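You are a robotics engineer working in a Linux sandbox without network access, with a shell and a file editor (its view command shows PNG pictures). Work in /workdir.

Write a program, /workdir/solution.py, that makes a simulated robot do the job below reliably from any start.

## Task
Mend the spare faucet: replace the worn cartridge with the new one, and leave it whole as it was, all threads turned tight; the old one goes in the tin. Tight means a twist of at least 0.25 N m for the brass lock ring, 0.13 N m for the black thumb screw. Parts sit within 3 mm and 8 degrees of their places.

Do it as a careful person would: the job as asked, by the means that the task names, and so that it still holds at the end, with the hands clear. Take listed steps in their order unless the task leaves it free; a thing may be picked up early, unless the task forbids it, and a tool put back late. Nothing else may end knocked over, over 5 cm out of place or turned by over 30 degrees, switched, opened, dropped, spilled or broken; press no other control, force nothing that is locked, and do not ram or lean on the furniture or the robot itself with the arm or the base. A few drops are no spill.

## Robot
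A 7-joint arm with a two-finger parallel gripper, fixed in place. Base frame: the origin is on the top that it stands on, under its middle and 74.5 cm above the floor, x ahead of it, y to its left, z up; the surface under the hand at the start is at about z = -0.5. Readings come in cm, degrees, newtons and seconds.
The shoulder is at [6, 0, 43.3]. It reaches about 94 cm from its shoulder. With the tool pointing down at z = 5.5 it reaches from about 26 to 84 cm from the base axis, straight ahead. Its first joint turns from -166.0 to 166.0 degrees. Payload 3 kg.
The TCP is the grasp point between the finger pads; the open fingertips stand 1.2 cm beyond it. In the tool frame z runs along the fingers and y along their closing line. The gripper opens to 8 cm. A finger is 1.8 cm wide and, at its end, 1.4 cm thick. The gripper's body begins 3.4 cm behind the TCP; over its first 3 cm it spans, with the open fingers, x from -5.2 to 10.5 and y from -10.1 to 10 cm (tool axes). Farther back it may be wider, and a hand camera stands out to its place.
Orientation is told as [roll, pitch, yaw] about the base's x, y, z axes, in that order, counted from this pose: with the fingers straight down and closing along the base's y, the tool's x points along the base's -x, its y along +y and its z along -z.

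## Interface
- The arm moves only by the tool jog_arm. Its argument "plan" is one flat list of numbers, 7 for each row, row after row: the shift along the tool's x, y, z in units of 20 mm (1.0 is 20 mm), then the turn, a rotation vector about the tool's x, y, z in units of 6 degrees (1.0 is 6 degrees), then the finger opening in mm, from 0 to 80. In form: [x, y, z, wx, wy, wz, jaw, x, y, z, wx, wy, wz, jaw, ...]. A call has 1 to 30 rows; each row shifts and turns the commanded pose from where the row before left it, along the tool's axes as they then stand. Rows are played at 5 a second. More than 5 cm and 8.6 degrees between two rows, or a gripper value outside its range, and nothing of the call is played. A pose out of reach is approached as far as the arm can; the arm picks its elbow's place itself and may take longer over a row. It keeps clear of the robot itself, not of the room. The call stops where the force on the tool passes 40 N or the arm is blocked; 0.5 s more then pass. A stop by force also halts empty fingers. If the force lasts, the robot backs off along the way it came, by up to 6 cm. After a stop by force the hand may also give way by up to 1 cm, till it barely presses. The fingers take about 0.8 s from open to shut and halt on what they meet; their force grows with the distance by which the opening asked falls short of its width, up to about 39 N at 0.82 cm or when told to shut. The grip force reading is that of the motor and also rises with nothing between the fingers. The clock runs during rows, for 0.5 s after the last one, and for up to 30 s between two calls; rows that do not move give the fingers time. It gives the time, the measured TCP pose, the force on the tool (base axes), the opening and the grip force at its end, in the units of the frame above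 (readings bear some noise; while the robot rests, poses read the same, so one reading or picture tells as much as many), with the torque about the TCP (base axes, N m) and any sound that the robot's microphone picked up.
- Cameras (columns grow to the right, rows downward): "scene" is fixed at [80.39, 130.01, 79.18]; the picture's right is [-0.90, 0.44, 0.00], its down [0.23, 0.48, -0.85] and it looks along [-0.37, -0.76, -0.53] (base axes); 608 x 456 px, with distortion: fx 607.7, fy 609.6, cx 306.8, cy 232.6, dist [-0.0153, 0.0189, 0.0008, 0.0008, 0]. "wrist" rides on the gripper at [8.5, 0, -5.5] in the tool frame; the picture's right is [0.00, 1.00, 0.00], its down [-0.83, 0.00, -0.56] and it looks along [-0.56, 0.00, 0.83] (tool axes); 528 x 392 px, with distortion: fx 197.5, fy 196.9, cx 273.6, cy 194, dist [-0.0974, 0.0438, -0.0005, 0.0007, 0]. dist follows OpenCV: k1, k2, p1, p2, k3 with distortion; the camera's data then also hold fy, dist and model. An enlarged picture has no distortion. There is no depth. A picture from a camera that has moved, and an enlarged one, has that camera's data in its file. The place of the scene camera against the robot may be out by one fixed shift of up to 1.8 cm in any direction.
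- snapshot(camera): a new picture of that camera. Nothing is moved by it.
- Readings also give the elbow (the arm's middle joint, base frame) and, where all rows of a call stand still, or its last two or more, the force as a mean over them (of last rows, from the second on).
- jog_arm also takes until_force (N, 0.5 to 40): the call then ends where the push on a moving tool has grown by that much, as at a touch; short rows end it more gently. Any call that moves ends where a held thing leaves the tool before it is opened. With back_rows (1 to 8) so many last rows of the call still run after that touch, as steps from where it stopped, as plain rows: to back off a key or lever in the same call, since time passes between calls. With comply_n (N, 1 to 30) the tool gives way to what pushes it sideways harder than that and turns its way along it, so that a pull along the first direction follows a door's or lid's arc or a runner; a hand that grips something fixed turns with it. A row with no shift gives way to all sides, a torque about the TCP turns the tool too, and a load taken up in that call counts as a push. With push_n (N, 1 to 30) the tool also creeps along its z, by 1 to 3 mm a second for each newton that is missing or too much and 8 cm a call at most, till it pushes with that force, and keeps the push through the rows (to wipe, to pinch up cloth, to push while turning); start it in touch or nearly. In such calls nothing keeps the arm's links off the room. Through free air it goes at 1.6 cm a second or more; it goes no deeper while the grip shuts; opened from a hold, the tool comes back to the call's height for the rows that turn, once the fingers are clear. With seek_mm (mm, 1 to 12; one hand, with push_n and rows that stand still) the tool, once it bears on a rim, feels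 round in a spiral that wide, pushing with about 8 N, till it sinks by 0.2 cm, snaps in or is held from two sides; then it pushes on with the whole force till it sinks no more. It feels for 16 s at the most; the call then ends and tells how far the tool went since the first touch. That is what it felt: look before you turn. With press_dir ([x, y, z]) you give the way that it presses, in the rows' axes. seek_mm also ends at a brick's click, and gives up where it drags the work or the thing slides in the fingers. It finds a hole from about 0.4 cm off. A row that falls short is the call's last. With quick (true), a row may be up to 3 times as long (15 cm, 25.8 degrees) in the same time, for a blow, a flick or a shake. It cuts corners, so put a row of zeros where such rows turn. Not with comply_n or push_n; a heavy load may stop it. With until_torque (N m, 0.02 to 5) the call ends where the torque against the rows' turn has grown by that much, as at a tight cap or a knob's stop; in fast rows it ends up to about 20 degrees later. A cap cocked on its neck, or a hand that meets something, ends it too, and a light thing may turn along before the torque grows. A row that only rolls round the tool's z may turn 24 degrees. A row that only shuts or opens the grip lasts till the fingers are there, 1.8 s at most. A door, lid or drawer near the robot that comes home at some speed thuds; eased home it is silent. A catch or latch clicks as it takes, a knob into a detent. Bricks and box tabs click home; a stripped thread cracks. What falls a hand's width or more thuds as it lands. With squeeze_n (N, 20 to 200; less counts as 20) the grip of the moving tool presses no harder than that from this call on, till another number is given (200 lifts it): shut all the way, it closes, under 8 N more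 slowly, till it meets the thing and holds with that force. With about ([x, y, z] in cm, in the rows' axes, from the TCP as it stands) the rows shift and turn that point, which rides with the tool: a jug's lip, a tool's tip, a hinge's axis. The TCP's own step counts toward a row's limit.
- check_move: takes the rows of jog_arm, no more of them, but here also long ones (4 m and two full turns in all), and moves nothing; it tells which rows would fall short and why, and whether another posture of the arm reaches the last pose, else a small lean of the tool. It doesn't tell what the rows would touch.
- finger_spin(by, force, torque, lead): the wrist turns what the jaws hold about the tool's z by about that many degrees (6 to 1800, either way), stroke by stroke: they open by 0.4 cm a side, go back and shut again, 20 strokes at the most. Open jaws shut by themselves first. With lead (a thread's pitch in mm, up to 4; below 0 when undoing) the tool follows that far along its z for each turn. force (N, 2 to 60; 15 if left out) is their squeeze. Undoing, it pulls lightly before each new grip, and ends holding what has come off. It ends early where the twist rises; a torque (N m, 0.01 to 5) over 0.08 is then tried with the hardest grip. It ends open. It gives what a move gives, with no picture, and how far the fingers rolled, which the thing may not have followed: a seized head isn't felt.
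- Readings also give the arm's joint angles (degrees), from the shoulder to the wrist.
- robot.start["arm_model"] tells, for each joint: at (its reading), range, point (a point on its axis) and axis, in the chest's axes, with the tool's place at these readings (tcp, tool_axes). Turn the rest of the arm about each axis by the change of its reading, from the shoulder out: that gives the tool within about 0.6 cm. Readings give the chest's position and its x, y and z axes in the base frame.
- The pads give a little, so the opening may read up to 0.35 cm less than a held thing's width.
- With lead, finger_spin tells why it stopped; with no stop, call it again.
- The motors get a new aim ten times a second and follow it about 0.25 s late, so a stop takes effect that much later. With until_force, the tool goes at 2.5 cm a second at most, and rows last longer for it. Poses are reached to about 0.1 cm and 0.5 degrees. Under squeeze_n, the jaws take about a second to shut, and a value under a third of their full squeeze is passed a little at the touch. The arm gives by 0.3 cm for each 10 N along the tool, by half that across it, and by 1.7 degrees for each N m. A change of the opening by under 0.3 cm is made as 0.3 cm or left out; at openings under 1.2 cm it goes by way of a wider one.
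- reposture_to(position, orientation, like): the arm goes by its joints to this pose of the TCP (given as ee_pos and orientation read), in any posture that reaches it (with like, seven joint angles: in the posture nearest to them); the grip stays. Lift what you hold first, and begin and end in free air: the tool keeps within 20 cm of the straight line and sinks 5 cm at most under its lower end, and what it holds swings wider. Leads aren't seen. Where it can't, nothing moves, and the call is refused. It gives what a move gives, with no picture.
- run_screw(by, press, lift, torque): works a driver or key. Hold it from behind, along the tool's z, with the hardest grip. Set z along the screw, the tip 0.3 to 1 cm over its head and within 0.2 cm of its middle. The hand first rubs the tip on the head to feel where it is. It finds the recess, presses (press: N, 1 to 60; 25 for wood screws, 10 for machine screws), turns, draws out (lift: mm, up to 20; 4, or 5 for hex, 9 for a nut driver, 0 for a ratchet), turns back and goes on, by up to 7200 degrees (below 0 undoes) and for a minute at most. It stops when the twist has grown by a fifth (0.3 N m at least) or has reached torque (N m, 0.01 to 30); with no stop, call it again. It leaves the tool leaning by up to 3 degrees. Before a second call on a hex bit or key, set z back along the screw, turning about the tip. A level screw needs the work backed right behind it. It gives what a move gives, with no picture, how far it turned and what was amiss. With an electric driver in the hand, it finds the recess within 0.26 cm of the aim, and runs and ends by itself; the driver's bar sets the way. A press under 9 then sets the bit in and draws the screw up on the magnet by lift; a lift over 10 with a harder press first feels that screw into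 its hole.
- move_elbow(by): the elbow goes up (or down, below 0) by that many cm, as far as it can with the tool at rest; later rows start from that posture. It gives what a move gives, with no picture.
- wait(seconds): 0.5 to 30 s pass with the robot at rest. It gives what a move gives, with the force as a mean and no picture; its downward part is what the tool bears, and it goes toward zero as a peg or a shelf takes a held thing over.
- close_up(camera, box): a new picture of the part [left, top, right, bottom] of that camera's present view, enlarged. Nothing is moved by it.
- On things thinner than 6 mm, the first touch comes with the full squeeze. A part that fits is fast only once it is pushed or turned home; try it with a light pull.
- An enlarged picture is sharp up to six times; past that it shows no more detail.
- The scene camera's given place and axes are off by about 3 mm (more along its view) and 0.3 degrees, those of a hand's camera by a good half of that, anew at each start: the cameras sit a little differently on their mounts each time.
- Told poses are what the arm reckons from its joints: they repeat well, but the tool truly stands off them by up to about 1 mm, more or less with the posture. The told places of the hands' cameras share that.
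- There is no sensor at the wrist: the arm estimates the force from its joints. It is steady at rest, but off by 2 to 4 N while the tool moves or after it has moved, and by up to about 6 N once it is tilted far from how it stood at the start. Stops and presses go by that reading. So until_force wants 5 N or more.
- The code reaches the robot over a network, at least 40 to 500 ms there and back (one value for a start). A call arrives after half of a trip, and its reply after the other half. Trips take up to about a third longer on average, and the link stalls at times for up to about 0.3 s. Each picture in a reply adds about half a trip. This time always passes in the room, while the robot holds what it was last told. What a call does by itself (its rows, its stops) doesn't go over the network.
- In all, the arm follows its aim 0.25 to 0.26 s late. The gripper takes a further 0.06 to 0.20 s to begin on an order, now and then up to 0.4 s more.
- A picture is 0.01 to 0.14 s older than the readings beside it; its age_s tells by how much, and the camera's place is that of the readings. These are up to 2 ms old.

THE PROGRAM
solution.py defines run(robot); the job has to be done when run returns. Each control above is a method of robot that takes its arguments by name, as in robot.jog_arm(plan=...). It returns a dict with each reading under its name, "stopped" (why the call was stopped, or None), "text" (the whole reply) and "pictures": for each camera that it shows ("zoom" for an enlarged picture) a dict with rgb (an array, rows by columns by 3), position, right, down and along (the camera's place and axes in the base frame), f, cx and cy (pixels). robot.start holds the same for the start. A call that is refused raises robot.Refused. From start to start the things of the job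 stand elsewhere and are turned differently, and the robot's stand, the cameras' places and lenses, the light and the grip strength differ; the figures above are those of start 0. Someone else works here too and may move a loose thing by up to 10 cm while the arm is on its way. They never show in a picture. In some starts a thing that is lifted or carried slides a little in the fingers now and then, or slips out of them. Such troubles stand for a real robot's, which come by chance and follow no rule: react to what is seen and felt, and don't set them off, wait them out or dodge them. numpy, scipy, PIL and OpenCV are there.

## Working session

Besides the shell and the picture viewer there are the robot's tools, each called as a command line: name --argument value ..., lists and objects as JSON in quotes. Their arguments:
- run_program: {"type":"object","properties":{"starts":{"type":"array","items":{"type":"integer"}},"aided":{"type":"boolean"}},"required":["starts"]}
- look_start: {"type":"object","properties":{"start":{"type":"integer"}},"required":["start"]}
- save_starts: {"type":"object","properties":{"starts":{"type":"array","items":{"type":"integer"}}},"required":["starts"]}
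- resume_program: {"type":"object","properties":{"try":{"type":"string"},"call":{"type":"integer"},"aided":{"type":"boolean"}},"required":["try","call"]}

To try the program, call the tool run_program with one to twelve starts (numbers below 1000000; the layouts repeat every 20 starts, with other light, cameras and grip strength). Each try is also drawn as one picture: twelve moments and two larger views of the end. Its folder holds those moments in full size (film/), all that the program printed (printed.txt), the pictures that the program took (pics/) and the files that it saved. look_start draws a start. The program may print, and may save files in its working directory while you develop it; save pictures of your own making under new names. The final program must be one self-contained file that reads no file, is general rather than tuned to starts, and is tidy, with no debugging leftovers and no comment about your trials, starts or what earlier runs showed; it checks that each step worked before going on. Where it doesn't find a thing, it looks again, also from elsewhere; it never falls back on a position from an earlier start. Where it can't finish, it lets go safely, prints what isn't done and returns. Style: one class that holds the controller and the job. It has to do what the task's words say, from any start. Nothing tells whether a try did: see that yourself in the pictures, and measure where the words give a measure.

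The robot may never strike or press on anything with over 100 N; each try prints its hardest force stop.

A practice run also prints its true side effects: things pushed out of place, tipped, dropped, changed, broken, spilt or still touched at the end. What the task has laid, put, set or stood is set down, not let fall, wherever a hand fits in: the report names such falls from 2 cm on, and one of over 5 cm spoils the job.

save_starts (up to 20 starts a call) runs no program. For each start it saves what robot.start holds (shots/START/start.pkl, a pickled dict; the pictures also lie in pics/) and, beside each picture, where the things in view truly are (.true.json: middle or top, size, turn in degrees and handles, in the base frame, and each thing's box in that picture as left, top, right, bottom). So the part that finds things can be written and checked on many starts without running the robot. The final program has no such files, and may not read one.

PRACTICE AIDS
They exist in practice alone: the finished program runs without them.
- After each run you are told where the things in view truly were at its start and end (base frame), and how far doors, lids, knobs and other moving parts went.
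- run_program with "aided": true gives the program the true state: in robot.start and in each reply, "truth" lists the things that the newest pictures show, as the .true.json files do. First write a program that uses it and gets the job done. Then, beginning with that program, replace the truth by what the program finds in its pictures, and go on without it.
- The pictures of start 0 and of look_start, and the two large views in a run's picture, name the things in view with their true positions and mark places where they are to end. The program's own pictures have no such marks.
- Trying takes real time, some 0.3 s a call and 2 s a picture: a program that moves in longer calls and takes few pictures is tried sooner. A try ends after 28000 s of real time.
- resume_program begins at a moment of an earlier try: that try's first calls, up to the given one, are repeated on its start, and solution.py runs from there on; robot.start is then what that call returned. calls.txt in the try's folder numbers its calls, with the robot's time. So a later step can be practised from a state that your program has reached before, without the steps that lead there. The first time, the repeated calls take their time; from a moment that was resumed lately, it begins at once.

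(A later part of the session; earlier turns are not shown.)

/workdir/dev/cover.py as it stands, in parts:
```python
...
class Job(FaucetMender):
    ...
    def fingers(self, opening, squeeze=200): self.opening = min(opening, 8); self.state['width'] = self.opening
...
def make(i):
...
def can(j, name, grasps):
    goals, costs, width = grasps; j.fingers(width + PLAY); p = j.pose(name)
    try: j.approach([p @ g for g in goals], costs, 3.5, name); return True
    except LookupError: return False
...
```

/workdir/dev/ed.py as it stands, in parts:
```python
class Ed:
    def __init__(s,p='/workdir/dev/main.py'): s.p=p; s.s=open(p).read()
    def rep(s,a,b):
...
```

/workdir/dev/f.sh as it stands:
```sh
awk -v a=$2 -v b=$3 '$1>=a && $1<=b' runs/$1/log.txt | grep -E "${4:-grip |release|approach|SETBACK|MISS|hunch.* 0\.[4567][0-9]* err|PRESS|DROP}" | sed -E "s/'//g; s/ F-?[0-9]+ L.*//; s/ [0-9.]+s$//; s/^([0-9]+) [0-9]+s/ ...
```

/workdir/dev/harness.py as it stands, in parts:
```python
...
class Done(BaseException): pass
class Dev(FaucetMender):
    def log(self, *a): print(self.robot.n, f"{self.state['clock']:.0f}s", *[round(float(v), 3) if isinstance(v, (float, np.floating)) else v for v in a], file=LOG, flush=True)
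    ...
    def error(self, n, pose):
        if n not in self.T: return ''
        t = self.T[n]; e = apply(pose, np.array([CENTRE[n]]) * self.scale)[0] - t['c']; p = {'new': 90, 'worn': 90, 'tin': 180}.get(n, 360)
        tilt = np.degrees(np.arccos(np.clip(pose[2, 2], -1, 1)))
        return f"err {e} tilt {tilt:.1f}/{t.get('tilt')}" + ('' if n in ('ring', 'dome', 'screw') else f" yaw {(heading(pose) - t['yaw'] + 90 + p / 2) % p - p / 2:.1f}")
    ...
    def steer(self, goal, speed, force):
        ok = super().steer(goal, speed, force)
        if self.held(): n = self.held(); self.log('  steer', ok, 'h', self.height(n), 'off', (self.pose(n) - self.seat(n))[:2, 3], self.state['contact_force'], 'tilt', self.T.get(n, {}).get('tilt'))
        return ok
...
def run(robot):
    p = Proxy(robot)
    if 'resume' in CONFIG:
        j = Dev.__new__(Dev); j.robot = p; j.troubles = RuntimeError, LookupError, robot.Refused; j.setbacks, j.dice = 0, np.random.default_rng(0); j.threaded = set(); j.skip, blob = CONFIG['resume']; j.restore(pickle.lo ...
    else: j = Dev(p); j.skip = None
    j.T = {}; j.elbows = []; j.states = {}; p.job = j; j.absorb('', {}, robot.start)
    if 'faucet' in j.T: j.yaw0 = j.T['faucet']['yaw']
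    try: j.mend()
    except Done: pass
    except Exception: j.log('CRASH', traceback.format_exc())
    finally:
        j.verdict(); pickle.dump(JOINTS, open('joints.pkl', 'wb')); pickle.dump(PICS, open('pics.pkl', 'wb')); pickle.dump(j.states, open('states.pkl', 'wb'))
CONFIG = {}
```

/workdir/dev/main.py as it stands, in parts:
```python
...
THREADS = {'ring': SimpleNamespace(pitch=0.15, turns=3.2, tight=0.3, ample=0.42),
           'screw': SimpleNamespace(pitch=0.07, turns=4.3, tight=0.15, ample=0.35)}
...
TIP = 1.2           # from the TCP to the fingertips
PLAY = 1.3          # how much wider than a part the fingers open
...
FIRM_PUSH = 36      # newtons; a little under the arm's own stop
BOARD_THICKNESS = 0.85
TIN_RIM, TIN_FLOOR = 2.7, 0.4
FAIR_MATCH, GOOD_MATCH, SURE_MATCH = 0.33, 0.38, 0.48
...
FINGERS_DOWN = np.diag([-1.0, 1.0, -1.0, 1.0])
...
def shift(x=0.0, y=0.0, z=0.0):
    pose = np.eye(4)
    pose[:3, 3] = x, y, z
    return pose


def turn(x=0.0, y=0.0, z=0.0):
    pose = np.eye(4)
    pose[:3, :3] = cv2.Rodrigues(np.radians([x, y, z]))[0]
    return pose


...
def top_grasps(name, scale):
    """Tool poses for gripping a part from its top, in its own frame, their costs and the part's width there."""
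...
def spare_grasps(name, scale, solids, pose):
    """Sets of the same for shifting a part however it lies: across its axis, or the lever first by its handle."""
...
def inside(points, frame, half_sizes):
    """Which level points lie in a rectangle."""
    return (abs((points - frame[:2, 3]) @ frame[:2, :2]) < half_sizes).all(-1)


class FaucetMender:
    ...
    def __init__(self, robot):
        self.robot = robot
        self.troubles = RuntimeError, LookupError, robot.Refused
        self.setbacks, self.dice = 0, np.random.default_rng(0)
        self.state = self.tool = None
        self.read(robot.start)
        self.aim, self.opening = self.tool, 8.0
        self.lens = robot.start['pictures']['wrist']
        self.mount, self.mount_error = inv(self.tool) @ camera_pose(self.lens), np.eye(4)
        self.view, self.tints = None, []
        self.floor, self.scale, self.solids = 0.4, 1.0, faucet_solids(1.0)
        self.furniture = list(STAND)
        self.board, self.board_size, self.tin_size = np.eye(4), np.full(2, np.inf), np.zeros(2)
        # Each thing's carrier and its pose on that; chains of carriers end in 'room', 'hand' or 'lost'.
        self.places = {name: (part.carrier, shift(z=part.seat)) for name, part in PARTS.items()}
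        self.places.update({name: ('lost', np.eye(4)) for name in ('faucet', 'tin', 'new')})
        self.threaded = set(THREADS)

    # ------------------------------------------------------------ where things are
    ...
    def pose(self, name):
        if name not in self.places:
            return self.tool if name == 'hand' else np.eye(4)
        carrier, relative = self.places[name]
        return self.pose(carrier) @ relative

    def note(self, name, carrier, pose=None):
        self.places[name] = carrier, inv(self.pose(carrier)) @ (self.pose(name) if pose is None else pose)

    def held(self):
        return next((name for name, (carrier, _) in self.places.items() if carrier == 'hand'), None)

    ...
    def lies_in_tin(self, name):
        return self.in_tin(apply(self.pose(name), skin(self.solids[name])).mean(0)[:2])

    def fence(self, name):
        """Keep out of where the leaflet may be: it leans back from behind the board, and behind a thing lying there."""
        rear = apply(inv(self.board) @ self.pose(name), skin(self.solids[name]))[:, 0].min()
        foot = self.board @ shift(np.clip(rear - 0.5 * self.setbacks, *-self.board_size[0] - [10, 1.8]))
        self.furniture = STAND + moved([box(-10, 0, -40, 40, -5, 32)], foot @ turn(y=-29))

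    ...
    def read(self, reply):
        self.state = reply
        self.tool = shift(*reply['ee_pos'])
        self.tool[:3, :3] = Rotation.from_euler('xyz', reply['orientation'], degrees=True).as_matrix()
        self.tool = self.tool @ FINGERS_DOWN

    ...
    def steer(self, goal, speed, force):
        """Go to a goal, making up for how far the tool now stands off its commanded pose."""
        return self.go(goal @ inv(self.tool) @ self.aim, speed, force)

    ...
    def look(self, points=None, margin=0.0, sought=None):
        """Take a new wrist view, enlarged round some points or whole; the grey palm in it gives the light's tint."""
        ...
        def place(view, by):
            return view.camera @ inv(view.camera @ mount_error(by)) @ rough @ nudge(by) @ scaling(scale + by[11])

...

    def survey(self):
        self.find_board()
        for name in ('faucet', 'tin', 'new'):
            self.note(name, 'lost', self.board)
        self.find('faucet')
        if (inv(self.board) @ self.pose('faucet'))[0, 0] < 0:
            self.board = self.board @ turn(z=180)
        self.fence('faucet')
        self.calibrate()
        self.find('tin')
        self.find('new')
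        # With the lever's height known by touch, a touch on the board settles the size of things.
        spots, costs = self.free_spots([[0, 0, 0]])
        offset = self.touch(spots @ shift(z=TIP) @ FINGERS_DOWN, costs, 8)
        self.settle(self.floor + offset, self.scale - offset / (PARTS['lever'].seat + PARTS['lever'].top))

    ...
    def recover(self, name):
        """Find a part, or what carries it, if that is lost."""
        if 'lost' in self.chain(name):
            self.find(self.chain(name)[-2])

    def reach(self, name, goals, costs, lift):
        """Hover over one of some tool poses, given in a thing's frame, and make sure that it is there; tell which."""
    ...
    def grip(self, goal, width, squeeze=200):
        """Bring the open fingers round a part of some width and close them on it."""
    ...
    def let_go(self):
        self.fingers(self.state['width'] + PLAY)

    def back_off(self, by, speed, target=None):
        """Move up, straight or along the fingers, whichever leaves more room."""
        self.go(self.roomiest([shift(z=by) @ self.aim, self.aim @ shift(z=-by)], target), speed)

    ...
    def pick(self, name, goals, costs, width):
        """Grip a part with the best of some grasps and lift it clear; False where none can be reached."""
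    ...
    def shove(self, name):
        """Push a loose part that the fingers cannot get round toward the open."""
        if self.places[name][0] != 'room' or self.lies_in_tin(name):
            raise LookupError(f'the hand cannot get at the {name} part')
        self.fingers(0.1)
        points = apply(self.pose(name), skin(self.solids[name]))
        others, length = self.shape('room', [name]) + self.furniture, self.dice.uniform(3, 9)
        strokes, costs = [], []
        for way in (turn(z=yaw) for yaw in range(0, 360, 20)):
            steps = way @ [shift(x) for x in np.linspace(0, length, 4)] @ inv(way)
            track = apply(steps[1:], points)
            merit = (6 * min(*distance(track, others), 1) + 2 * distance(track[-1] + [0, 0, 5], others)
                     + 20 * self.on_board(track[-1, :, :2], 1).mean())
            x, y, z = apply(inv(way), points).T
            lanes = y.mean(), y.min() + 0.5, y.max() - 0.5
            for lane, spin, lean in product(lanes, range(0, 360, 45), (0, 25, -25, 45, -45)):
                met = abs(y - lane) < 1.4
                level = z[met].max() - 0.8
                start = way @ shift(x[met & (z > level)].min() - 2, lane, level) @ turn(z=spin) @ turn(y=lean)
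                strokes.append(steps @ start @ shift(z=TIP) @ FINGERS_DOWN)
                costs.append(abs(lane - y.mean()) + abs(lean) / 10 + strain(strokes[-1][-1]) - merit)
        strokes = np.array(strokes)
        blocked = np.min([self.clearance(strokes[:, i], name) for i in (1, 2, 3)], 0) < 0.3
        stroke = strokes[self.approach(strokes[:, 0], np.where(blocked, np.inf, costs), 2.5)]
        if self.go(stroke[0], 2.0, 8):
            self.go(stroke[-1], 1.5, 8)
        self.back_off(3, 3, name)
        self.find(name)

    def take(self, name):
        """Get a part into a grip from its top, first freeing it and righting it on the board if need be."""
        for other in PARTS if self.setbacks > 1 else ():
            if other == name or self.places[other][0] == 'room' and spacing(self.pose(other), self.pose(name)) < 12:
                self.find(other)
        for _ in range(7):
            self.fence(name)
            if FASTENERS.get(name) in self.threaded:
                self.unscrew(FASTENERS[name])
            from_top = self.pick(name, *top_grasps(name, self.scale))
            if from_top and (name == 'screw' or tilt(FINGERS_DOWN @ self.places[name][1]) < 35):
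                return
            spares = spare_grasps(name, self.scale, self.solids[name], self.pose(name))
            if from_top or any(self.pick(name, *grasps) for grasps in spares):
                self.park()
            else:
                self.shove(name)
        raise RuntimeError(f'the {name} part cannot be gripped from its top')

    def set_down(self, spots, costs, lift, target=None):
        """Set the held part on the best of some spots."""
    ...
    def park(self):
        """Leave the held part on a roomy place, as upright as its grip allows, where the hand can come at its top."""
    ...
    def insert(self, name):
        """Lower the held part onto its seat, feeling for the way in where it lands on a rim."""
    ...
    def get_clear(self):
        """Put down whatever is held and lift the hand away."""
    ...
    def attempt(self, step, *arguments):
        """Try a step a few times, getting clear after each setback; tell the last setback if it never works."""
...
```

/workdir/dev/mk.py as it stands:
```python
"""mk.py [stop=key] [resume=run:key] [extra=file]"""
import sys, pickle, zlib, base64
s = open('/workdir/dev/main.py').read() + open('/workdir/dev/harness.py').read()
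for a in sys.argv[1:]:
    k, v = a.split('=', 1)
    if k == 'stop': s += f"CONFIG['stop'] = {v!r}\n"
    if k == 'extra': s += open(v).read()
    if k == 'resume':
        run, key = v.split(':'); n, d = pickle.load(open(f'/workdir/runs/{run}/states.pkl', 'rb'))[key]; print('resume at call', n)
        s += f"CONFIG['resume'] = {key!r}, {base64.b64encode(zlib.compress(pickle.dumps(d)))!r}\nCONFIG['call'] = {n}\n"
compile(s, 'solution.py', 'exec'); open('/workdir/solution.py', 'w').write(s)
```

```bash
cd /workdir; cat dev/ed.py; python3 - <<'E'
p='/workdir/dev/main.py'; s=open(p).read()
def rep(a,b):
    global s
    assert s.count(a)==1,(s.count(a),a); s=s.replace(a,b)
rep("""BOARD_THICKNESS = 0.85
""","""RECESS = 4.5        # how far the faucet is slid back from over a part
BOARD_THICKNESS, SPOUT_WIDTH = 0.85, 2.48
""")
rep("""        self.threaded = set(THREADS)
""","""        self.threaded, self.recess = set(THREADS), 0.0
""")
rep('''        """Push a loose part that the fingers cannot get round toward the open."""
        if self.places[name][0] != 'room' or self.lies_in_tin(name):
            raise LookupError(f'the hand cannot get at the {name} part')
''','''        """Push a loose part toward the open."""
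''')
rep('''    def take(self, name):
''','''    def slide_faucet(self, recess):
        """Slide the faucet by its spout, if that can be reached, until it stands some way behind its place."""
        if abs(recess - self.recess) < 1:
            return
        grasps = [shift(9.7 * self.scale, 0, 5.5 * self.scale) @ turn(y=lean) @ turn(z=yaw) @ shift(z=TIP)
                  @ FINGERS_DOWN for lean, yaw in product((0, 20, 40), (0, 180))]
        self.fingers(SPOUT_WIDTH * self.scale + PLAY)
        with suppress(LookupError):
            grasp = grasps[self.reach('faucet', grasps, [50 * grasp[2, 2] for grasp in grasps], 3.5)]
            faucet = self.pose('faucet')
            self.grip(faucet @ grasp, SPOUT_WIDTH * self.scale)
            for _ in range(2):
                self.steer(faucet @ shift(self.recess - recess) @ grasp, 1.5, 25)
            advance = (inv(faucet) @ self.tool - grasp)[0, 3]
            self.recess -= advance
            self.note('faucet', 'room', faucet @ shift(advance))
            self.let_go()
            self.back_off(3.5, 8, 'faucet')

    def fetch_out(self, name):
        """Bring a loose part that the fingers cannot get round into the open, moving the spout from over it."""
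        if self.places[name][0] != 'room' or self.lies_in_tin(name):
            raise LookupError(f'the hand cannot get at the {name} part')
        if inside(self.pose(name)[:2, 3], self.pose('faucet') @ shift(10), [4, 7]):
            self.slide_faucet(RECESS)
        choices = top_grasps(name, self.scale), *spare_grasps(name, self.scale, self.solids[name], self.pose(name))
        if self.recess > 1 and any(self.pick(name, *grasps) for grasps in choices):
            self.park()
        else:
            self.shove(name)
        self.slide_faucet(0)

    def take(self, name):
''')
rep("""            else:
                self.shove(name)
        raise RuntimeError(f'the {name} part cannot be gripped""","""            else:
                self.fetch_out(name)
        raise RuntimeError(f'the {name} part cannot be gripped""")
open(p,'w').write(s)
p='/workdir/dev/harness.py'; s=open(p).read()
rep("j.threaded = set();","j.threaded = set(); j.recess = 0.0;")
rep("    def survey(self):","""    def slide_faucet(self, r):
        if abs(r - self.recess) < 1: return
        c = {n: self.T[n]['c'] for n in ('faucet', 'board')}; super().slide_faucet(r); self.look()
        self.log('SLIDE', r, self.recess, self.error('faucet', self.pose('faucet')), 'board', self.T['board']['c'] - c['board'])
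    def survey(self):""")
rep("        if self.held(): n = self.held(); self.log('  steer'","        if sys._getframe(1).f_code.co_name == 'slide_faucet': self.log('  sliding', ok, self.state['contact_force'], self.state['moment'], self.state['width'] / self.scale)\n        if self.held(): n = self.held(); self.log('  steer'")
open(p,'w').write(s)
E
cat > dev/x12.py <<'E'
def _stress(j):
    rng = np.random.default_rng(int(j.state['clock'] * 10))
    for name in ('ring', 'dome', 'lever'):
        def step():
            home = j.pose('faucet') @ shift(j.recess)
            j.slide_faucet(RECESS); j.take(name)
            x0 = (5.2 + {'ring': 2.2, 'dome': 2.6, 'lever': 1.9}[name]) * j.scale + 0.3
            local = [shift(rng.uniform(x0, 10.3), rng.uniform(-2, 3)) for _ in range(5)]
            yaws = range(0, 360, 30) if name != 'lever' else (-90, -60, 60, 90)
            spots = [home @ l @ turn(z=y) for l in local for y in yaws]
            j.set_down(spots, np.repeat(np.arange(5) * 30.0, len(yaws)), 1.5)
            j.slide_faucet(0)
            j.log('PLANTED', name, (inv(j.pose('faucet')) @ j.pose(name))[:2, 3])
        try: step()
        except j.troubles as e: j.log('!! SETBACK planting', e); j.get_clear(); continue
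        def fetch(name): j.recover(name); j.take(name); j.park()
        j.log('FETCHED', name, j.attempt(fetch, name))
    raise Done()
CONFIG['fasten ring'] = _stress
CONFIG['most'] = 1100
E
awk 'length>120' dev/main.py; python3 dev/mk.py extra=dev/x12.py; python3 - <<'E'
import sys; sys.argv=['', 'dev/main.py']
sys.path.insert(0,'dev')
from cover import *
for i in (9,5,0,10,14,8,15,18):
    j=make(i); F=j.pose('faucet'); out=''
    for name,x in (('ring',11.3),('ring',11.8),('dome',11.8)):
        for y in np.arange(4.5,-4.6,-1.5):
            j.note(name,'room',F@shift(x,y)); j.fence(name); out+='.' if can(j,name,top_grasps(name,j.scale)) else '#'
        j.note(name,'lost'); out+=' '
    print(i,out)
E
```

```text
class Ed:
    def __init__(s,p='/workdir/dev/main.py'): s.p=p; s.s=open(p).read()
    def rep(s,a,b):
        assert s.s.count(a)==1,(s.s.count(a),a); s.s=s.s.replace(a,b)
    def span(s,a,b,new):
        i=s.s.index(a); j=s.s.index(b,i); s.s=s.s[:i]+new+s.s[j:]
    def save(s): compile(s.s,s.p,'exec'); open(s.p,'w').write(s.s)
9 .#..... ....... ....... 
5 .##.... ....... ....... 
0 .##.... ....... ....... 
10 .#..... ....... ....... 
14 ..#.... ....... ....... 
8 ....... ....... ....... 
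15 ....... ....... ....... 
18 ....... ....... ....... 
```

run_program --starts '[5,9,10,14,8,0]' --aided true

```text
start 5: the program ran to its end; ended at 730 s after 440 calls; force stops 0; side effects: none; picture: runs/090_start5/film.png
truly, at the start (base frame, cm): new cartridge middle [28.8, 1.2, 3.9], turned -175.0 degrees; tap lever middle [51.8, 4.6, 13.8], turned -176.0 degrees; chrome dome middle [52.0, 1.2, 10.9], turned -176.0 degrees; black thumb screw middle [52.0, 1.2, 14.5], turned 177.0 degrees; scrap top [71.6, 11.8, 0.6], turned -176.0 degrees; tap parts board middle [51.6, 6.6, -0.2], turned -176.0 degrees; spare faucet middle [51.8, 4.5, 5.4], turned -176.0 degrees
truly, at the end (base frame, cm): new cartridge middle [52.0, 1.2, 10.3], turned -177.0 degrees; tap lever middle [35.6, 12.7, 1.7], turned -131.0 degrees; brass lock ring middle [66.6, 0.5, 1.1], turned 16.0 degrees; chrome dome middle [59.6, 16.1, 1.7], turned 139.0 degrees; black thumb screw middle [38.2, 10.4, 2.2], turned 68.0 degrees; worn cartridge middle [71.7, 11.6, 4.3], turned -135.0 degrees; scrap top [71.6, 11.8, 0.6], turned -176.0 degrees; spare faucet middle [51.8, 4.5, 5.4], turned -176.0 degrees; tap parts board middle [51.6, 6.6, -0.2], turned -176.0 degrees; tin middle [71.6, 11.8, 1.5], turned -176.0 degrees; tap leaflet middle [55.1, -26.1, 13.3], turned -165.0 degrees

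start 9: the program ran to its end; ended at 854 s after 440 calls; force stops 0; side effects: none; picture: runs/090_start9/film.png
truly, at the start (base frame, cm): new cartridge middle [28.6, -1.7, 3.9], turned 163.0 degrees; tap lever middle [46.3, 8.6, 13.2], turned -169.0 degrees; chrome dome middle [46.8, 5.5, 10.3], turned -169.0 degrees; black thumb screw middle [46.8, 5.5, 13.7], turned -169.0 degrees; scrap top [65.0, 17.8, 0.8], turned -169.0 degrees; tap leaflet middle [47.9, -19.5, 13.0], turned -172.0 degrees; spare faucet middle [46.3, 8.4, 5.3], turned -169.0 degrees; tap parts board middle [45.9, 10.5, 0.0], turned -169.0 degrees
truly, at the end (base frame, cm): new cartridge middle [47.6, 1.5, 9.8], turned 100.0 degrees; tap lever middle [33.3, 15.0, 1.8], turned 145.0 degrees; brass lock ring middle [44.7, 19.0, 1.3], turned -91.0 degrees; chrome dome middle [52.6, 20.4, 1.8], turned 146.0 degrees; black thumb screw middle [31.5, 12.4, 2.3], turned 84.0 degrees; worn cartridge middle [65.0, 17.6, 4.2], turned -125.0 degrees; scrap top [65.1, 17.8, 0.8], turned -169.0 degrees; tap parts board middle [45.9, 10.4, 0.0], turned -169.0 degrees; spare faucet middle [47.1, 4.4, 5.3], turned -169.0 degrees; tin middle [65.1, 17.8, 1.7], turned -169.0 degrees; tap leaflet middle [47.9, -19.5, 13.0], turned -172.0 degrees

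start 10: the program ran to its end; ended at 897 s after 468 calls; force stops 0; side effects: none; picture: runs/090_start10/film.png
truly, at the start (base frame, cm): new cartridge middle [11.0, 34.8, 3.6], turned -148.0 degrees; tap lever middle [8.9, 48.4, 13.5], turned -102.0 degrees; chrome dome middle [12.3, 47.7, 10.6], turned -102.0 degrees; black thumb screw middle [12.3, 47.7, 14.2], turned -110.0 degrees; scrap top [7.5, 70.6, 0.4], turned -102.0 degrees; spare faucet middle [9.1, 48.3, 5.1], turned -102.0 degrees; tap parts board middle [6.9, 48.8, -0.5], turned -102.0 degrees
truly, at the end (base frame, cm): new cartridge middle [16.6, 46.8, 10.1], turned -102.0 degrees; tap lever middle [-2.1, 32.2, 1.4], turned -57.0 degrees; brass lock ring middle [-0.9, 56.6, 0.8], turned 50.0 degrees; chrome dome middle [-3.8, 42.9, 1.4], turned -147.0 degrees; black thumb screw middle [0.7, 34.1, 1.9], turned -140.0 degrees; worn cartridge middle [7.4, 70.5, 4.0], turned -148.0 degrees; tap parts board middle [7.0, 48.7, -0.5], turned -102.0 degrees; spare faucet middle [13.4, 47.5, 5.1], turned -102.0 degrees; tap leaflet middle [32.7, 36.3, 12.5], turned -104.0 degrees; tin middle [7.6, 70.5, 1.3], turned -102.0 degrees

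start 14: the program ran to its end; ended at 725 s after 442 calls; force stops 0; side effects: none; picture: runs/090_start14/film.png
truly, at the start (base frame, cm): new cartridge middle [46.0, 16.6, 3.7], turned -3.0 degrees; tap lever middle [54.0, 21.9, 13.1], turned -145.0 degrees; chrome dome middle [55.9, 19.3, 10.3], turned -145.0 degrees; black thumb screw middle [55.9, 19.3, 13.8], turned 174.0 degrees; scrap top [68.2, 39.0, 0.6], turned -145.0 degrees; spare faucet middle [54.1, 21.8, 5.2], turned -145.0 degrees; tap parts board middle [52.9, 23.5, -0.2], turned -145.0 degrees; tin middle [68.2, 39.0, 1.5], turned -145.0 degrees; tap leaflet middle [69.1, -2.4, 13.7], turned -154.0 degrees
truly, at the end (base frame, cm): new cartridge middle [58.3, 15.7, 9.9], turned 35.0 degrees; tap lever middle [38.0, 24.4, 1.6], turned 124.0 degrees; brass lock ring middle [35.8, 13.2, 1.1], turned 143.0 degrees; chrome dome middle [54.3, 35.8, 1.6], turned -100.0 degrees; black thumb screw middle [35.3, 22.6, 2.1], turned -131.0 degrees; worn cartridge middle [68.1, 38.7, 4.1], turned -101.0 degrees; scrap top [68.2, 38.9, 0.6], turned -145.0 degrees; tap parts board middle [52.9, 23.5, -0.2], turned -145.0 degrees; spare faucet middle [56.5, 18.1, 5.2], turned -146.0 degrees; tin middle [68.2, 38.9, 1.5], turned -145.0 degrees; tap leaflet middle [69.1, -2.4, 13.7], turned -154.0 degrees

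start 8: the program ran to its end; ended at 711 s after 431 calls; force stops 0; side effects: none; picture: runs/090_start8/film.png
truly, at the start (base frame, cm): new cartridge middle [33.9, 27.0, 4.3], turned 116.0 degrees; tap lever middle [48.2, 40.5, 14.2], turned -139.0 degrees; chrome dome middle [50.4, 38.0, 11.2], turned -139.0 degrees; black thumb screw middle [50.4, 38.0, 14.7], turned -139.0 degrees; scrap top [59.7, 58.5, 1.1], turned -139.0 degrees; spare faucet middle [48.3, 40.4, 5.8], turned -139.0 degrees; tap parts board middle [46.9, 42.1, 0.2], turned -139.0 degrees
truly, at the end (base frame, cm): new cartridge middle [52.9, 35.0, 10.7], turned 41.0 degrees; tap lever middle [24.6, 30.0, 2.1], turned -139.0 degrees; brass lock ring middle [46.1, 54.1, 1.6], turned -21.0 degrees; chrome dome middle [32.5, 42.2, 2.1], turned 177.0 degrees; black thumb screw middle [26.8, 27.5, 2.6], turned 144.0 degrees; worn cartridge middle [57.9, 57.5, 4.7], turned -93.0 degrees; scrap top [59.7, 58.5, 1.1], turned -139.0 degrees; tap parts board middle [46.9, 42.0, 0.2], turned -139.0 degrees; spare faucet middle [50.8, 37.5, 5.8], turned -139.0 degrees; tap leaflet middle [65.3, 21.0, 12.9], turned -139.0 degrees

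start 0: the program ran to its end; ended at 736 s after 460 calls; force stops 0; side effects: none; picture: runs/090_start0/film.png
truly, at the start (base frame, cm): new cartridge middle [30.3, 18.6, 4.0], turned -57.0 degrees; tap lever middle [36.9, 33.5, 13.9], turned -138.0 degrees; chrome dome middle [39.1, 31.0, 10.9], turned -138.0 degrees; black thumb screw middle [39.1, 31.0, 14.4], turned -138.0 degrees; scrap top [48.4, 51.5, 0.9], turned -138.0 degrees; spare faucet middle [37.0, 33.3, 5.5], turned -138.0 degrees; tap parts board middle [35.6, 35.0, 0.0], turned -138.0 degrees; tin middle [48.4, 51.5, 1.8], turned -138.0 degrees
truly, at the end (base frame, cm): new cartridge middle [41.9, 27.7, 10.4], turned -49.0 degrees; tap lever middle [21.1, 29.0, 1.8], turned -94.0 degrees; brass lock ring middle [33.5, 45.3, 1.3], turned -126.0 degrees; chrome dome middle [26.0, 38.7, 1.9], turned -48.0 degrees; black thumb screw middle [24.5, 28.8, 2.4], turned -91.0 degrees; worn cartridge middle [48.6, 51.5, 4.5], turned 176.0 degrees; scrap top [48.5, 51.5, 0.9], turned -138.0 degrees; tap parts board middle [35.6, 34.9, 0.0], turned -138.0 degrees; spare faucet middle [39.8, 30.1, 5.5], turned -139.0 degrees; tap leaflet middle [51.2, 8.4, 13.4], turned -136.0 degrees; tin middle [48.5, 51.5, 1.8], turned -138.0 degrees
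```

```bash
cd /workdir; cp dev/main_084.py solution.py; for s in 5 9 10 14 8 0; do echo "== $s"; awk '/==== fasten ring/{p=1} p' runs/090_start$s/log.txt | grep -E "stroke|slid|SLIDE|SETBACK|PLANT|FETCH|CRASH|Error|approach 6|MOVED" | sed -E 's/^([0-9]+) [0-9]+s/\1/; s/ F-?[0-9]+ L.*//; s/  +/ /g' | cut -c1-120 | head -12; done
```

```text
== 5
414 approach 6 wrist 34 lean 20 gap [2.41] at [ 5.04 -0.15] r 47 0.1s
418 stroke None 2.724 32.3 [ 0.01 -0. 0.03] [2.2, 1.5, 0.3] None
418 !! SETBACK planting the fingers missed a part
424 approach 6 wrist 34 lean 20 gap [2.41] at [ 5.16 -0.1 ] r 47 0.0s
428 stroke None 2.724 32.5 [0.04 0.04 0.05] [0.5, 0.5, 0.2] None
428 !! SETBACK planting the fingers missed a part
434 approach 6 wrist 34 lean 20 gap [2.41] at [ 5.14 -0.12] r 47 0.0s
438 stroke None 2.724 32.2 [ 0.02 -0.02 0.02] [-0.3, -2.7, -0.8] None
438 !! SETBACK planting the fingers missed a part
== 9
352 approach 6 wrist -145 lean 0 gap [2.09] at [ 4.14 -0.07] r 42 0.1s
356 stroke None 2.708 35.4 [-0.01 -0.01 0.03] [-3.0, 1.3, -0.4] None
357 !! MOVED new [46.8 5.6 9.8] [47.6 1.8 9.8] 0 tool [45.05 14.87 6.9 ]
357 !! MOVED faucet [46.3 8.5 5.3] [47. 4.7 5.3] 0 tool [45.05 14.87 6.9 ]
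357 sliding True [-3.6, 11.3, -0.7] [-0.22, 0.27, -0.2] 2.708
358 sliding True [-5.4, 14.8, -1.0] [-0.1, -0.18, -0.2] 2.708
361 SLIDE 4.5 4.491 err [-0.08 -0.11 -0.05] tilt 0.0/0 yaw -0.5 board [ 0. -0.1 0. ]
373 !! SETBACK planting no clear way within reach
378 approach 608 wrist -6 lean 0 gap [1.27] at [ 8.48 -0.34] r 43 0.8s
399 !! SETBACK planting no clear way within reach
425 !! SETBACK planting no clear way within reach
== 10
377 approach 6 wrist 29 lean 20 gap [2.44] at [4.92 0.34] r 50 0.1s
381 stroke None 2.722 41.1 [-0.05 0.01 -0.01] [-1.2, -3.5, 2.7] None
382 !! MOVED new [12.2 47.7 10.1] [14.2 47.4 10.1] 1 tool [ 1.88 49.83 6.76]
382 !! MOVED faucet [ 9.1 48.3 5.1] [11. 48. 5.2] 1 tool [ 1.88 49.83 6.76]
383 !! MOVED new [14.2 47.4 10.1] [15.8 47. 10.1] 1 tool [ 3.88 49.44 6.95]
383 !! MOVED faucet [11. 48. 5.2] [12.6 47.7 5.2] 0 tool [ 3.88 49.44 6.95]
383 sliding True [-17.2, 4.6, -0.3] [-0.8, 0.25, -0.47] 2.722
384 sliding True [-13.7, 6.2, -0.3] [-0.21, 0.03, 0.11] 2.722
387 SLIDE 4.5 4.593 err [ 0.08 -0.07 0.02] tilt 0.0/0 yaw 0.3 board [ 0.1 -0.1 0. ]
401 !! SETBACK planting no clear way within reach
427 !! SETBACK planting no clear way within reach
453 !! SETBACK planting no clear way within reach
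== 14
355 approach 6 wrist -132 lean 0 gap [2.01] at [ 4.39 -0.48] r 52 0.0s
359 stroke None 2.708 35.9 [-0.06 -0.01 0.07] [0.3, 2.0, -1.0] None
360 !! MOVED new [55.8 19.2 9.9] [57.9 16.2 9.9] 0 tool [50.34 27.18 6.74]
360 !! MOVED faucet [54.1 21.7 5.2] [56.1 18.7 5.2] 0 tool [50.34 27.18 6.74]
360 sliding True [-6.7, 14.7, -3.2] [-0.45, 0.42, -0.03] 2.708
361 sliding True [-8.2, 9.3, -2.5] [0.03, -0.64, 0.26] 2.708
364 SLIDE 4.5 4.605 err [ 0.03 0.01 -0.08] tilt 0.0/0 yaw 0.3 board [ 0. -0.1 0. ]
375 !! SETBACK planting no clear way within reach
401 !! SETBACK planting no clear way within reach
427 !! SETBACK planting no clear way within reach
== 8
341 approach 6 wrist 35 lean 20 gap [2.34] at [ 4.84 -0.18] r 59 0.1s
345 stroke None 2.703 42.3 [-0.03 0.03 0.06] [-0.7, 0.9, 1.8] None
346 !! MOVED new [50.4 37.9 10.7] [51.6 36.6 10.7] 1 tool [43.62 45.8 7.4 ]
346 !! MOVED faucet [48.3 40.4 5.8] [49.5 39.1 5.9] 1 tool [43.62 45.8 7.4 ]
347 !! MOVED new [51.6 36.6 10.7] [52.9 35. 10.7] 0 tool [44.88 44.38 7.58]
347 !! MOVED faucet [49.5 39.1 5.9] [50.8 37.5 5.8] 0 tool [44.88 44.38 7.58]
347 sliding True [-8.3, 10.4, -1.5] [-0.26, -0.17, 0.11] 2.703
348 sliding True [-8.0, 15.6, -1.5] [-0.25, 0.21, 0.05] 2.703
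351 SLIDE 4.5 4.125 err [ 0.19 -0.17 0.03] tilt 0.0/0 yaw -0.2 board [ 0. -0.1 0. ]
364 !! SETBACK planting no clear way within reach
390 !! SETBACK planting no clear way within reach
416 !! SETBACK planting no clear way within reach
== 0
368 approach 6 wrist 30 lean 20 gap [2.31] at [ 4.86 -0.12] r 47 0.0s
372 stroke None 2.715 38.7 [0.01 0.02 0.14] [-1.4, 0.7, 1.1] None
373 !! MOVED new [39.1 30.9 10.4] [40.5 29.4 10.5] 2 tool [32.41 38.61 7.02]
373 !! MOVED faucet [37. 33.3 5.5] [38.4 31.9 5.6] 1 tool [32.41 38.61 7.02]
374 !! MOVED new [40.5 29.4 10.5] [41.4 28.4 10.5] 2 tool [33.95 37. 7.29]
374 !! MOVED faucet [38.4 31.9 5.6] [39.2 30.8 5.7] 1 tool [33.95 37. 7.29]
374 sliding True [-9.0, 11.0, -1.4] [0.16, 0.0, 0.19] 2.715
375 !! MOVED faucet [39.2 30.8 5.7] [39.8 30.1 5.5] 0 tool [34.86 35.9 7.38]
375 sliding True [-6.5, 9.9, -2.0] [-0.55, 0.52, -0.01] 2.715
378 SLIDE 4.5 4.715 err [ 0.24 -0.4 0.01] tilt 0.0/0 yaw -0.5 board [ 0.1 -0.1 0. ]
391 !! SETBACK planting no clear way within reach
417 !! SETBACK planting no clear way within reach
```

```bash
cd /workdir; sed -i 's/BOARD_THICKNESS, SPOUT_WIDTH = 0.85, 2.48/BOARD_THICKNESS, SPOUT_WIDTH = 0.85, 2.71/' dev/main.py; cat > dev/x12.py <<'E'
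def _stress(j):
    rng = np.random.default_rng(int(j.state['clock'] * 10))
    for name in rng.permutation(['ring', 'dome', 'lever']).tolist():
        def step():
            x = rng.uniform((5.2 + {'ring': 2.2, 'dome': 2.6, 'lever': 1.9}[name]) * j.scale + 0.3, 10.3)
            j.slide_faucet(RECESS); j.take(name)
            y = rng.uniform(-2, 3); yaws = range(0, 360, 30) if name != 'lever' else (-90, -70, 70, 90)
            spots = [j.pose('faucet') @ shift(d * j.scale, y) @ turn(z=a) for d in (14.5, 15.5, 16.5) for a in yaws]
            j.set_down(spots, np.repeat(np.arange(3) * 3.0, len(yaws)), 1.5)
            j.recess = (inv(j.pose('faucet')) @ j.pose(name))[0, 3] - x
            j.slide_faucet(0); j.recess = 0.0
            j.log('PLANTED', name, (inv(j.pose('faucet')) @ j.pose(name))[:2, 3], j.T['faucet']['c'], j.T['faucet']['yaw'])
        try: step()
        except j.troubles as e: j.log('!! SETBACK planting', e); j.get_clear(); continue
        def fetch(name): j.recover(name); j.take(name); j.park()
        j.log('FETCHED', name, j.attempt(fetch, name), j.T['faucet']['c'], j.T['faucet']['yaw'])
    raise Done()
CONFIG['fasten ring'] = _stress
CONFIG['most'] = 1000
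E
python3 dev/mk.py extra=dev/x12.py
```

```text
(no output)
```

run_program --starts '[5,9,10,14,8,0]' --aided true

```text
start 5: the program ran to its end; ended at 1238 s after 807 calls; force stops 0; side effects: none; picture: runs/091_start5/film.png
truly, at the start (base frame, cm): new cartridge middle [28.8, 1.2, 3.9], turned -175.0 degrees; tap lever middle [51.8, 4.6, 13.8], turned -176.0 degrees; chrome dome middle [52.0, 1.2, 10.9], turned -176.0 degrees; black thumb screw middle [52.0, 1.2, 14.5], turned 177.0 degrees; scrap top [71.6, 11.8, 0.6], turned -176.0 degrees; tap parts board middle [51.6, 6.6, -0.2], turned -176.0 degrees; spare faucet middle [51.8, 4.5, 5.4], turned -176.0 degrees
truly, at the end (base frame, cm): new cartridge middle [51.3, 3.3, 10.4], turned 0.0 degrees; tap lever middle [37.8, 11.0, 1.7], turned -175.0 degrees; brass lock ring middle [31.6, 14.3, 1.1], turned 63.0 degrees; chrome dome middle [59.6, 16.3, 1.7], turned -128.0 degrees; black thumb screw middle [38.1, 7.6, 2.2], turned 24.0 degrees; worn cartridge middle [71.4, 11.6, 4.3], turned -135.0 degrees; scrap top [71.6, 12.1, 0.6], turned -176.0 degrees; spare faucet middle [51.3, 6.6, 5.4], turned -180.0 degrees; tap parts board middle [51.6, 6.9, -0.2], turned -176.0 degrees; tin middle [71.6, 12.1, 1.5], turned -176.0 degrees

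start 9: the program ran to its end; ended at 1274 s after 680 calls; force stops 0; side effects: none; picture: runs/091_start9/film.png
truly, at the start (base frame, cm): new cartridge middle [28.6, -1.7, 3.9], turned 163.0 degrees; tap lever middle [46.3, 8.6, 13.2], turned -169.0 degrees; chrome dome middle [46.8, 5.5, 10.3], turned -169.0 degrees; black thumb screw middle [46.8, 5.5, 13.7], turned -169.0 degrees; scrap top [65.0, 17.8, 0.8], turned -169.0 degrees; tap leaflet middle [47.9, -19.5, 13.0], turned -172.0 degrees; spare faucet middle [46.3, 8.4, 5.3], turned -169.0 degrees; tap parts board middle [45.9, 10.5, 0.0], turned -169.0 degrees
truly, at the end (base frame, cm): new cartridge middle [45.8, 8.1, 9.8], turned 98.0 degrees; tap lever middle [33.3, 15.1, 1.8], turned 146.0 degrees; brass lock ring middle [61.3, 5.8, 1.3], turned 80.0 degrees; chrome dome middle [50.8, 20.1, 1.8], turned -124.0 degrees; worn cartridge middle [65.0, 17.8, 4.2], turned -125.0 degrees; spare faucet middle [45.3, 11.0, 5.3], turned -171.0 degrees; tap parts board middle [45.9, 10.4, 0.0], turned -169.0 degrees; tin middle [65.1, 17.8, 1.7], turned -169.0 degrees; tap leaflet middle [47.9, -19.5, 13.0], turned -172.0 degrees

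start 10: the program ran to its end; ended at 1223 s after 678 calls; force stops 0; side effects: none; picture: runs/091_start10/film.png
truly, at the start (base frame, cm): new cartridge middle [11.0, 34.8, 3.6], turned -148.0 degrees; tap lever middle [8.9, 48.4, 13.5], turned -102.0 degrees; chrome dome middle [12.3, 47.7, 10.6], turned -102.0 degrees; black thumb screw middle [12.3, 47.7, 14.2], turned -110.0 degrees; scrap top [7.5, 70.6, 0.4], turned -102.0 degrees; spare faucet middle [9.1, 48.3, 5.1], turned -102.0 degrees; tap parts board middle [6.9, 48.8, -0.5], turned -102.0 degrees
truly, at the end (base frame, cm): new cartridge middle [8.7, 48.6, 10.1], turned -100.0 degrees; tap lever middle [-2.1, 32.2, 1.4], turned -56.0 degrees; brass lock ring middle [-0.6, 58.7, 0.8], turned 49.0 degrees; chrome dome middle [-4.1, 41.0, 1.4], turned 122.0 degrees; black thumb screw middle [0.7, 34.2, 1.9], turned -108.0 degrees; worn cartridge middle [7.2, 70.5, 4.0], turned -146.0 degrees; spare faucet middle [5.5, 49.1, 5.1], turned -99.0 degrees; tap parts board middle [6.9, 48.8, -0.5], turned -102.0 degrees; tin middle [7.4, 70.6, 1.3], turned -102.0 degrees; tap leaflet middle [32.7, 36.3, 12.5], turned -104.0 degrees

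start 14: the program ran to its end; ended at 1004 s after 636 calls; force stops 0; side effects: none; picture: runs/091_start14/film.png
truly, at the start (base frame, cm): new cartridge middle [46.0, 16.6, 3.7], turned -3.0 degrees; tap lever middle [54.0, 21.9, 13.1], turned -145.0 degrees; chrome dome middle [55.9, 19.3, 10.3], turned -145.0 degrees; black thumb screw middle [55.9, 19.3, 13.8], turned 174.0 degrees; scrap top [68.2, 39.0, 0.6], turned -145.0 degrees; spare faucet middle [54.1, 21.8, 5.2], turned -145.0 degrees; tap parts board middle [52.9, 23.5, -0.2], turned -145.0 degrees; tin middle [68.2, 39.0, 1.5], turned -145.0 degrees; tap leaflet middle [69.1, -2.4, 13.7], turned -154.0 degrees
truly, at the end (base frame, cm): new cartridge middle [54.2, 21.0, 9.8], turned 34.0 degrees; tap lever middle [39.7, 25.6, 1.6], turned 124.0 degrees; brass lock ring middle [34.8, 14.8, 1.1], turned 137.0 degrees; chrome dome middle [54.6, 35.6, 1.6], turned 35.0 degrees; black thumb screw middle [37.1, 23.8, 2.1], turned -131.0 degrees; worn cartridge middle [68.1, 38.6, 4.1], turned -99.0 degrees; scrap top [68.3, 38.8, 0.6], turned -145.0 degrees; spare faucet middle [52.5, 23.5, 5.2], turned -146.0 degrees; tap parts board middle [53.0, 23.3, -0.2], turned -145.0 degrees; tap leaflet middle [69.1, -2.4, 13.7], turned -154.0 degrees; tin middle [68.3, 38.8, 1.5], turned -145.0 degrees

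start 8: the program ran to its end; ended at 1561 s after 1001 calls; force stops 0; side effects: pressed on lower ledge with the arm or base; picture: runs/091_start8/film.png
truly, at the start (base frame, cm): new cartridge middle [33.9, 27.0, 4.3], turned 116.0 degrees; tap lever middle [48.2, 40.5, 14.2], turned -139.0 degrees; chrome dome middle [50.4, 38.0, 11.2], turned -139.0 degrees; black thumb screw middle [50.4, 38.0, 14.7], turned -139.0 degrees; scrap top [59.7, 58.5, 1.1], turned -139.0 degrees; spare faucet middle [48.3, 40.4, 5.8], turned -139.0 degrees; tap parts board middle [46.9, 42.1, 0.2], turned -139.0 degrees
truly, at the end (base frame, cm): new cartridge middle [52.6, 35.1, 10.7], turned -51.0 degrees; tap lever middle [25.9, 28.6, 2.1], turned 175.0 degrees; brass lock ring middle [42.7, 47.0, 1.6], turned 64.0 degrees; chrome dome middle [33.8, 37.8, 2.1], turned -153.0 degrees; worn cartridge middle [58.1, 57.3, 4.7], turned -94.0 degrees; scrap top [59.7, 58.5, 1.1], turned -139.0 degrees; tap parts board middle [46.9, 42.1, 0.2], turned -139.0 degrees; spare faucet middle [50.6, 37.6, 5.8], turned -140.0 degrees; tin middle [59.7, 58.5, 2.1], turned -139.0 degrees; tap leaflet middle [65.3, 21.0, 12.9], turned -139.0 degrees

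start 0: the program ran to its end; ended at 1022 s after 663 calls; force stops 0; side effects: none; picture: runs/091_start0/film.png
truly, at the start (base frame, cm): new cartridge middle [30.3, 18.6, 4.0], turned -57.0 degrees; tap lever middle [36.9, 33.5, 13.9], turned -138.0 degrees; chrome dome middle [39.1, 31.0, 10.9], turned -138.0 degrees; black thumb screw middle [39.1, 31.0, 14.4], turned -138.0 degrees; scrap top [48.4, 51.5, 0.9], turned -138.0 degrees; spare faucet middle [37.0, 33.3, 5.5], turned -138.0 degrees; tap parts board middle [35.6, 35.0, 0.0], turned -138.0 degrees; tin middle [48.4, 51.5, 1.8], turned -138.0 degrees
truly, at the end (base frame, cm): new cartridge middle [36.7, 33.2, 10.4], turned 39.0 degrees; tap lever middle [13.6, 28.2, 1.8], turned 132.0 degrees; brass lock ring middle [34.5, 46.8, 1.3], turned -171.0 degrees; chrome dome middle [23.9, 28.7, 1.9], turned -138.0 degrees; black thumb screw middle [11.1, 25.9, 2.4], turned 137.0 degrees; worn cartridge middle [48.4, 51.7, 4.5], turned 176.0 degrees; scrap top [48.3, 51.7, 0.9], turned -138.0 degrees; spare faucet middle [34.7, 35.6, 5.5], turned -141.0 degrees; tap parts board middle [35.4, 35.1, 0.0], turned -138.0 degrees; tap leaflet middle [51.2, 8.4, 13.4], turned -136.0 degrees; tin middle [48.3, 51.7, 1.8], turned -138.0 degrees
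```

```bash
cd /workdir; cp dev/main_084.py solution.py; for s in 5 9 10 14 8 0; do echo "== $s"; awk '/==== fasten ring/{p=1} p' runs/091_start$s/log.txt | awk '/PLANTED/{p=1} p||/SETBACK|CRASH|Error/; /FETCHED/{p=0}' | grep -E "grip |SLIDE|SETBACK|PLANT|FETCH|CRASH|Error|DRAG|STOP" | sed -E 's/^([0-9]+) [0-9]+s/\1/; s/ F-?[0-9]+ L.*//; s/  +/ /g; s/ board.*//' | cut -c1-90; done
```

```text
== 5
509 PLANTED dome [8.17 1.47] [51.6 7.1 5.4] -177.0
530 SLIDE 4.5 4.524 err [-0.02 -0.17 0.01] tilt 0.0/0 yaw -0.2
539 grip dome 5.111 31.8 [ 0.05 -0.04 0.08] [1.7, -0.7, 0.3] -142.0
571 SLIDE 0 -0.003 err [0.05 0.58 0.01] tilt 0.0/0 yaw 0.5
581 grip dome 5.179 32.1 [-0.08 0.08 -0.05] [0.2, -1.3, -2.3] -128.0
596 FETCHED dome None [51.5 7. 5.4] -178.0
626 !! SETBACK planting no clear way within reach
697 PLANTED ring [9.5 2.93] [51.4 7.2 5.4] -179.0
717 SLIDE 4.5 4.554 err [-0.03 -0.11 0.01] tilt 0.0/0 yaw 0.0
726 grip ring 4.459 32.3 [-0.01 0.01 -0.14] [-0.2, 0.5, 0.9] -126.0
757 SLIDE 0 0.029 err [0.09 0.83 0.01] tilt 0.0/0 yaw 0.9
788 grip ring 4.497 32.1 [-0.06 -0.01 0.07] [-0.1, -0.3, 0.2] -151.0
807 FETCHED ring None [51.3 6.6 5.4] -180.0
== 9
389 !! SETBACK planting no clear way within reach
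441 PLANTED ring [7.56 2.61] [45.8 9.9 5.3] -170.0
456 SLIDE 4.5 4.447 err [ 0.01 0.01 -0.05] tilt 0.0/0 yaw 0.2
469 grip ring 4.483 34.3 [ 0.14 -0.03 -0.05] [1.0, -0.5, 0.3] 139.0
505 SLIDE 0 0.077 err [-0. 0.39 -0.05] tilt 0.0/0 yaw 0.0
520 SLIDE 4.5 4.545 err [ 0.01 0.07 -0.05] tilt 0.0/0 yaw -0.4
528 grip ring 4.483 34.6 [-0.05 -0.05 -0.02] [0.3, -0.1, 2.4] 124.0
556 SLIDE 0 -0.002 err [-0.03 0.5 -0.05] tilt 0.0/0 yaw 0.7
564 grip ring 4.525 35.0 [ 0.04 -0.02 -0.01] [-2.2, -0.5, -0.5] 80.0
579 FETCHED ring None [45.6 10. 5.3] -171.0
627 PLANTED dome [ 9.22 -1.78] [45.3 11. 5.3] -171.0
639 grip dome 5.141 34.8 [ 0.07 -0.02 -0. ] [2.3, 0.1, 2.0] -140.0
665 grip dome 5.099 35.1 [ 0.02 -0.01 0.01] [-0.7, -1.9, 2.2] -124.0
680 FETCHED dome None [45.3 11. 5.3] -171.0
== 10
399 !! SETBACK planting no clear way within reach
453 PLANTED ring [ 8.85 -0.8 ] [ 6.9 48.7 5.1] -101.0
469 SLIDE 4.5 4.596 err [ 0.12 -0.1 0.01] tilt 0.0/0 yaw -0.0
477 grip ring 4.479 41.2 [ 0.02 -0.04 -0.07] [-1.7, -1.0, 0.5] 19.0
508 SLIDE 0 -0.097 err [-0.28 0.07 0.01] tilt 0.0/0 yaw 0.6
518 grip ring 4.518 40.4 [-0.04 -0.03 -0.04] [-0.9, -1.1, 0.5] 49.0
533 FETCHED ring None [ 6.8 48.8 5.1] -101.0
588 PLANTED dome [7.98 1.89] [ 5.6 49. 5.1] -100.0
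608 SLIDE 4.5 4.626 err [ 0.24 -0.03 0.01] tilt 0.0/0 yaw -0.5
616 grip dome 5.089 40.0 [ 0.02 -0.03 0.07] [-2.1, -0.7, 0.6] -131.0
652 SLIDE 0 0.061 err [-0.28 0.01 0.01] tilt 0.0/0 yaw -0.2
663 grip dome 5.128 40.9 [-0.03 -0.11 -0. ] [-0.2, 0.0, 1.3] 122.0
678 FETCHED dome None [ 5.5 49.1 5.1] -99.0
== 14
400 PLANTED dome [ 8.9 -0.83] [53.4 22.5 5.2] -146.0
414 grip dome 5.125 35.7 [ 0.07 -0. 0.01] [-2.0, 2.7, -0.8] -56.0
442 grip dome 5.156 35.5 [ 0.09 -0.06 0.05] [-0.2, 1.2, -3.0] -10.0
457 FETCHED dome None [53.4 22.5 5.2] -146.0
481 !! SETBACK planting no clear way within reach
549 PLANTED ring [8.42 2.91] [52.7 23.4 5.2] -146.0
571 SLIDE 4.5 4.816 err [ 0.05 -0.17 -0.07] tilt 0.0/0 yaw -0.2
580 grip ring 4.489 36.0 [ 0. -0.04 -0.01] [-2.3, 1.5, -2.4] -128.0
613 SLIDE 0 -0.006 err [-0.16 0.25 -0.07] tilt 0.0/0 yaw -0.2
621 grip ring 4.52 36.2 [ 0.04 -0.07 -0.01] [-4.2, 1.1, -3.4] 137.0
636 FETCHED ring None [52.5 23.5 5.2] -146.0
== 8
806 !! SETBACK planting no clear way within reach
876 PLANTED dome [ 9.59 -0.55] [47.7 41.1 5.8] -140.0
892 SLIDE 4.5 4.034 err [ 0.11 -0.24 0.03] tilt 0.0/0 yaw -0.0
900 grip dome 5.128 42.5 [-0.01 0.06 0.03] [0.2, -0.1, 0.6] -88.0
932 SLIDE 0 -0.4 err [-0.51 0.73 0.03] tilt 0.0/0 yaw -0.2
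942 grip dome 5.158 42.4 [0. 0.02 0.07] [0.1, 0.2, 0.7] -108.0
957 FETCHED dome None [47.7 41.1 5.8] -140.0
== 0
422 PLANTED lever [ 8.54 -1.78] [35.6 35. 5.5] -139.0
433 grip lever 2.104 38.7 [-0.05 0.02 0.06] [0.1, 0.7, 0.5] 153.0
468 grip lever 3.626 38.7 [0.14 0.05 0.03] [0.3, 1.2, 0.4] 132.0
489 FETCHED lever None [35.6 35. 5.5] -139.0
521 !! SETBACK planting no clear way within reach
575 PLANTED dome [ 9.95 -0.51] [34.7 35.7 5.5] -141.0
595 SLIDE 4.5 4.542 err [ 0.13 -0.15 0.05] tilt 0.0/0 yaw -0.0
604 grip dome 5.147 39.1 [ 0.05 0.02 -0.04] [0.4, -0.2, 1.8] 131.0
637 SLIDE 0 -0.225 err [-0.42 0.6 0.05] tilt 0.0/0 yaw -0.3
648 grip dome 5.147 38.6 [ 0.03 -0.07 0.08] [0.3, 1.1, -0.3] 86.0
663 FETCHED dome None [34.7 35.6 5.5] -141.0
```

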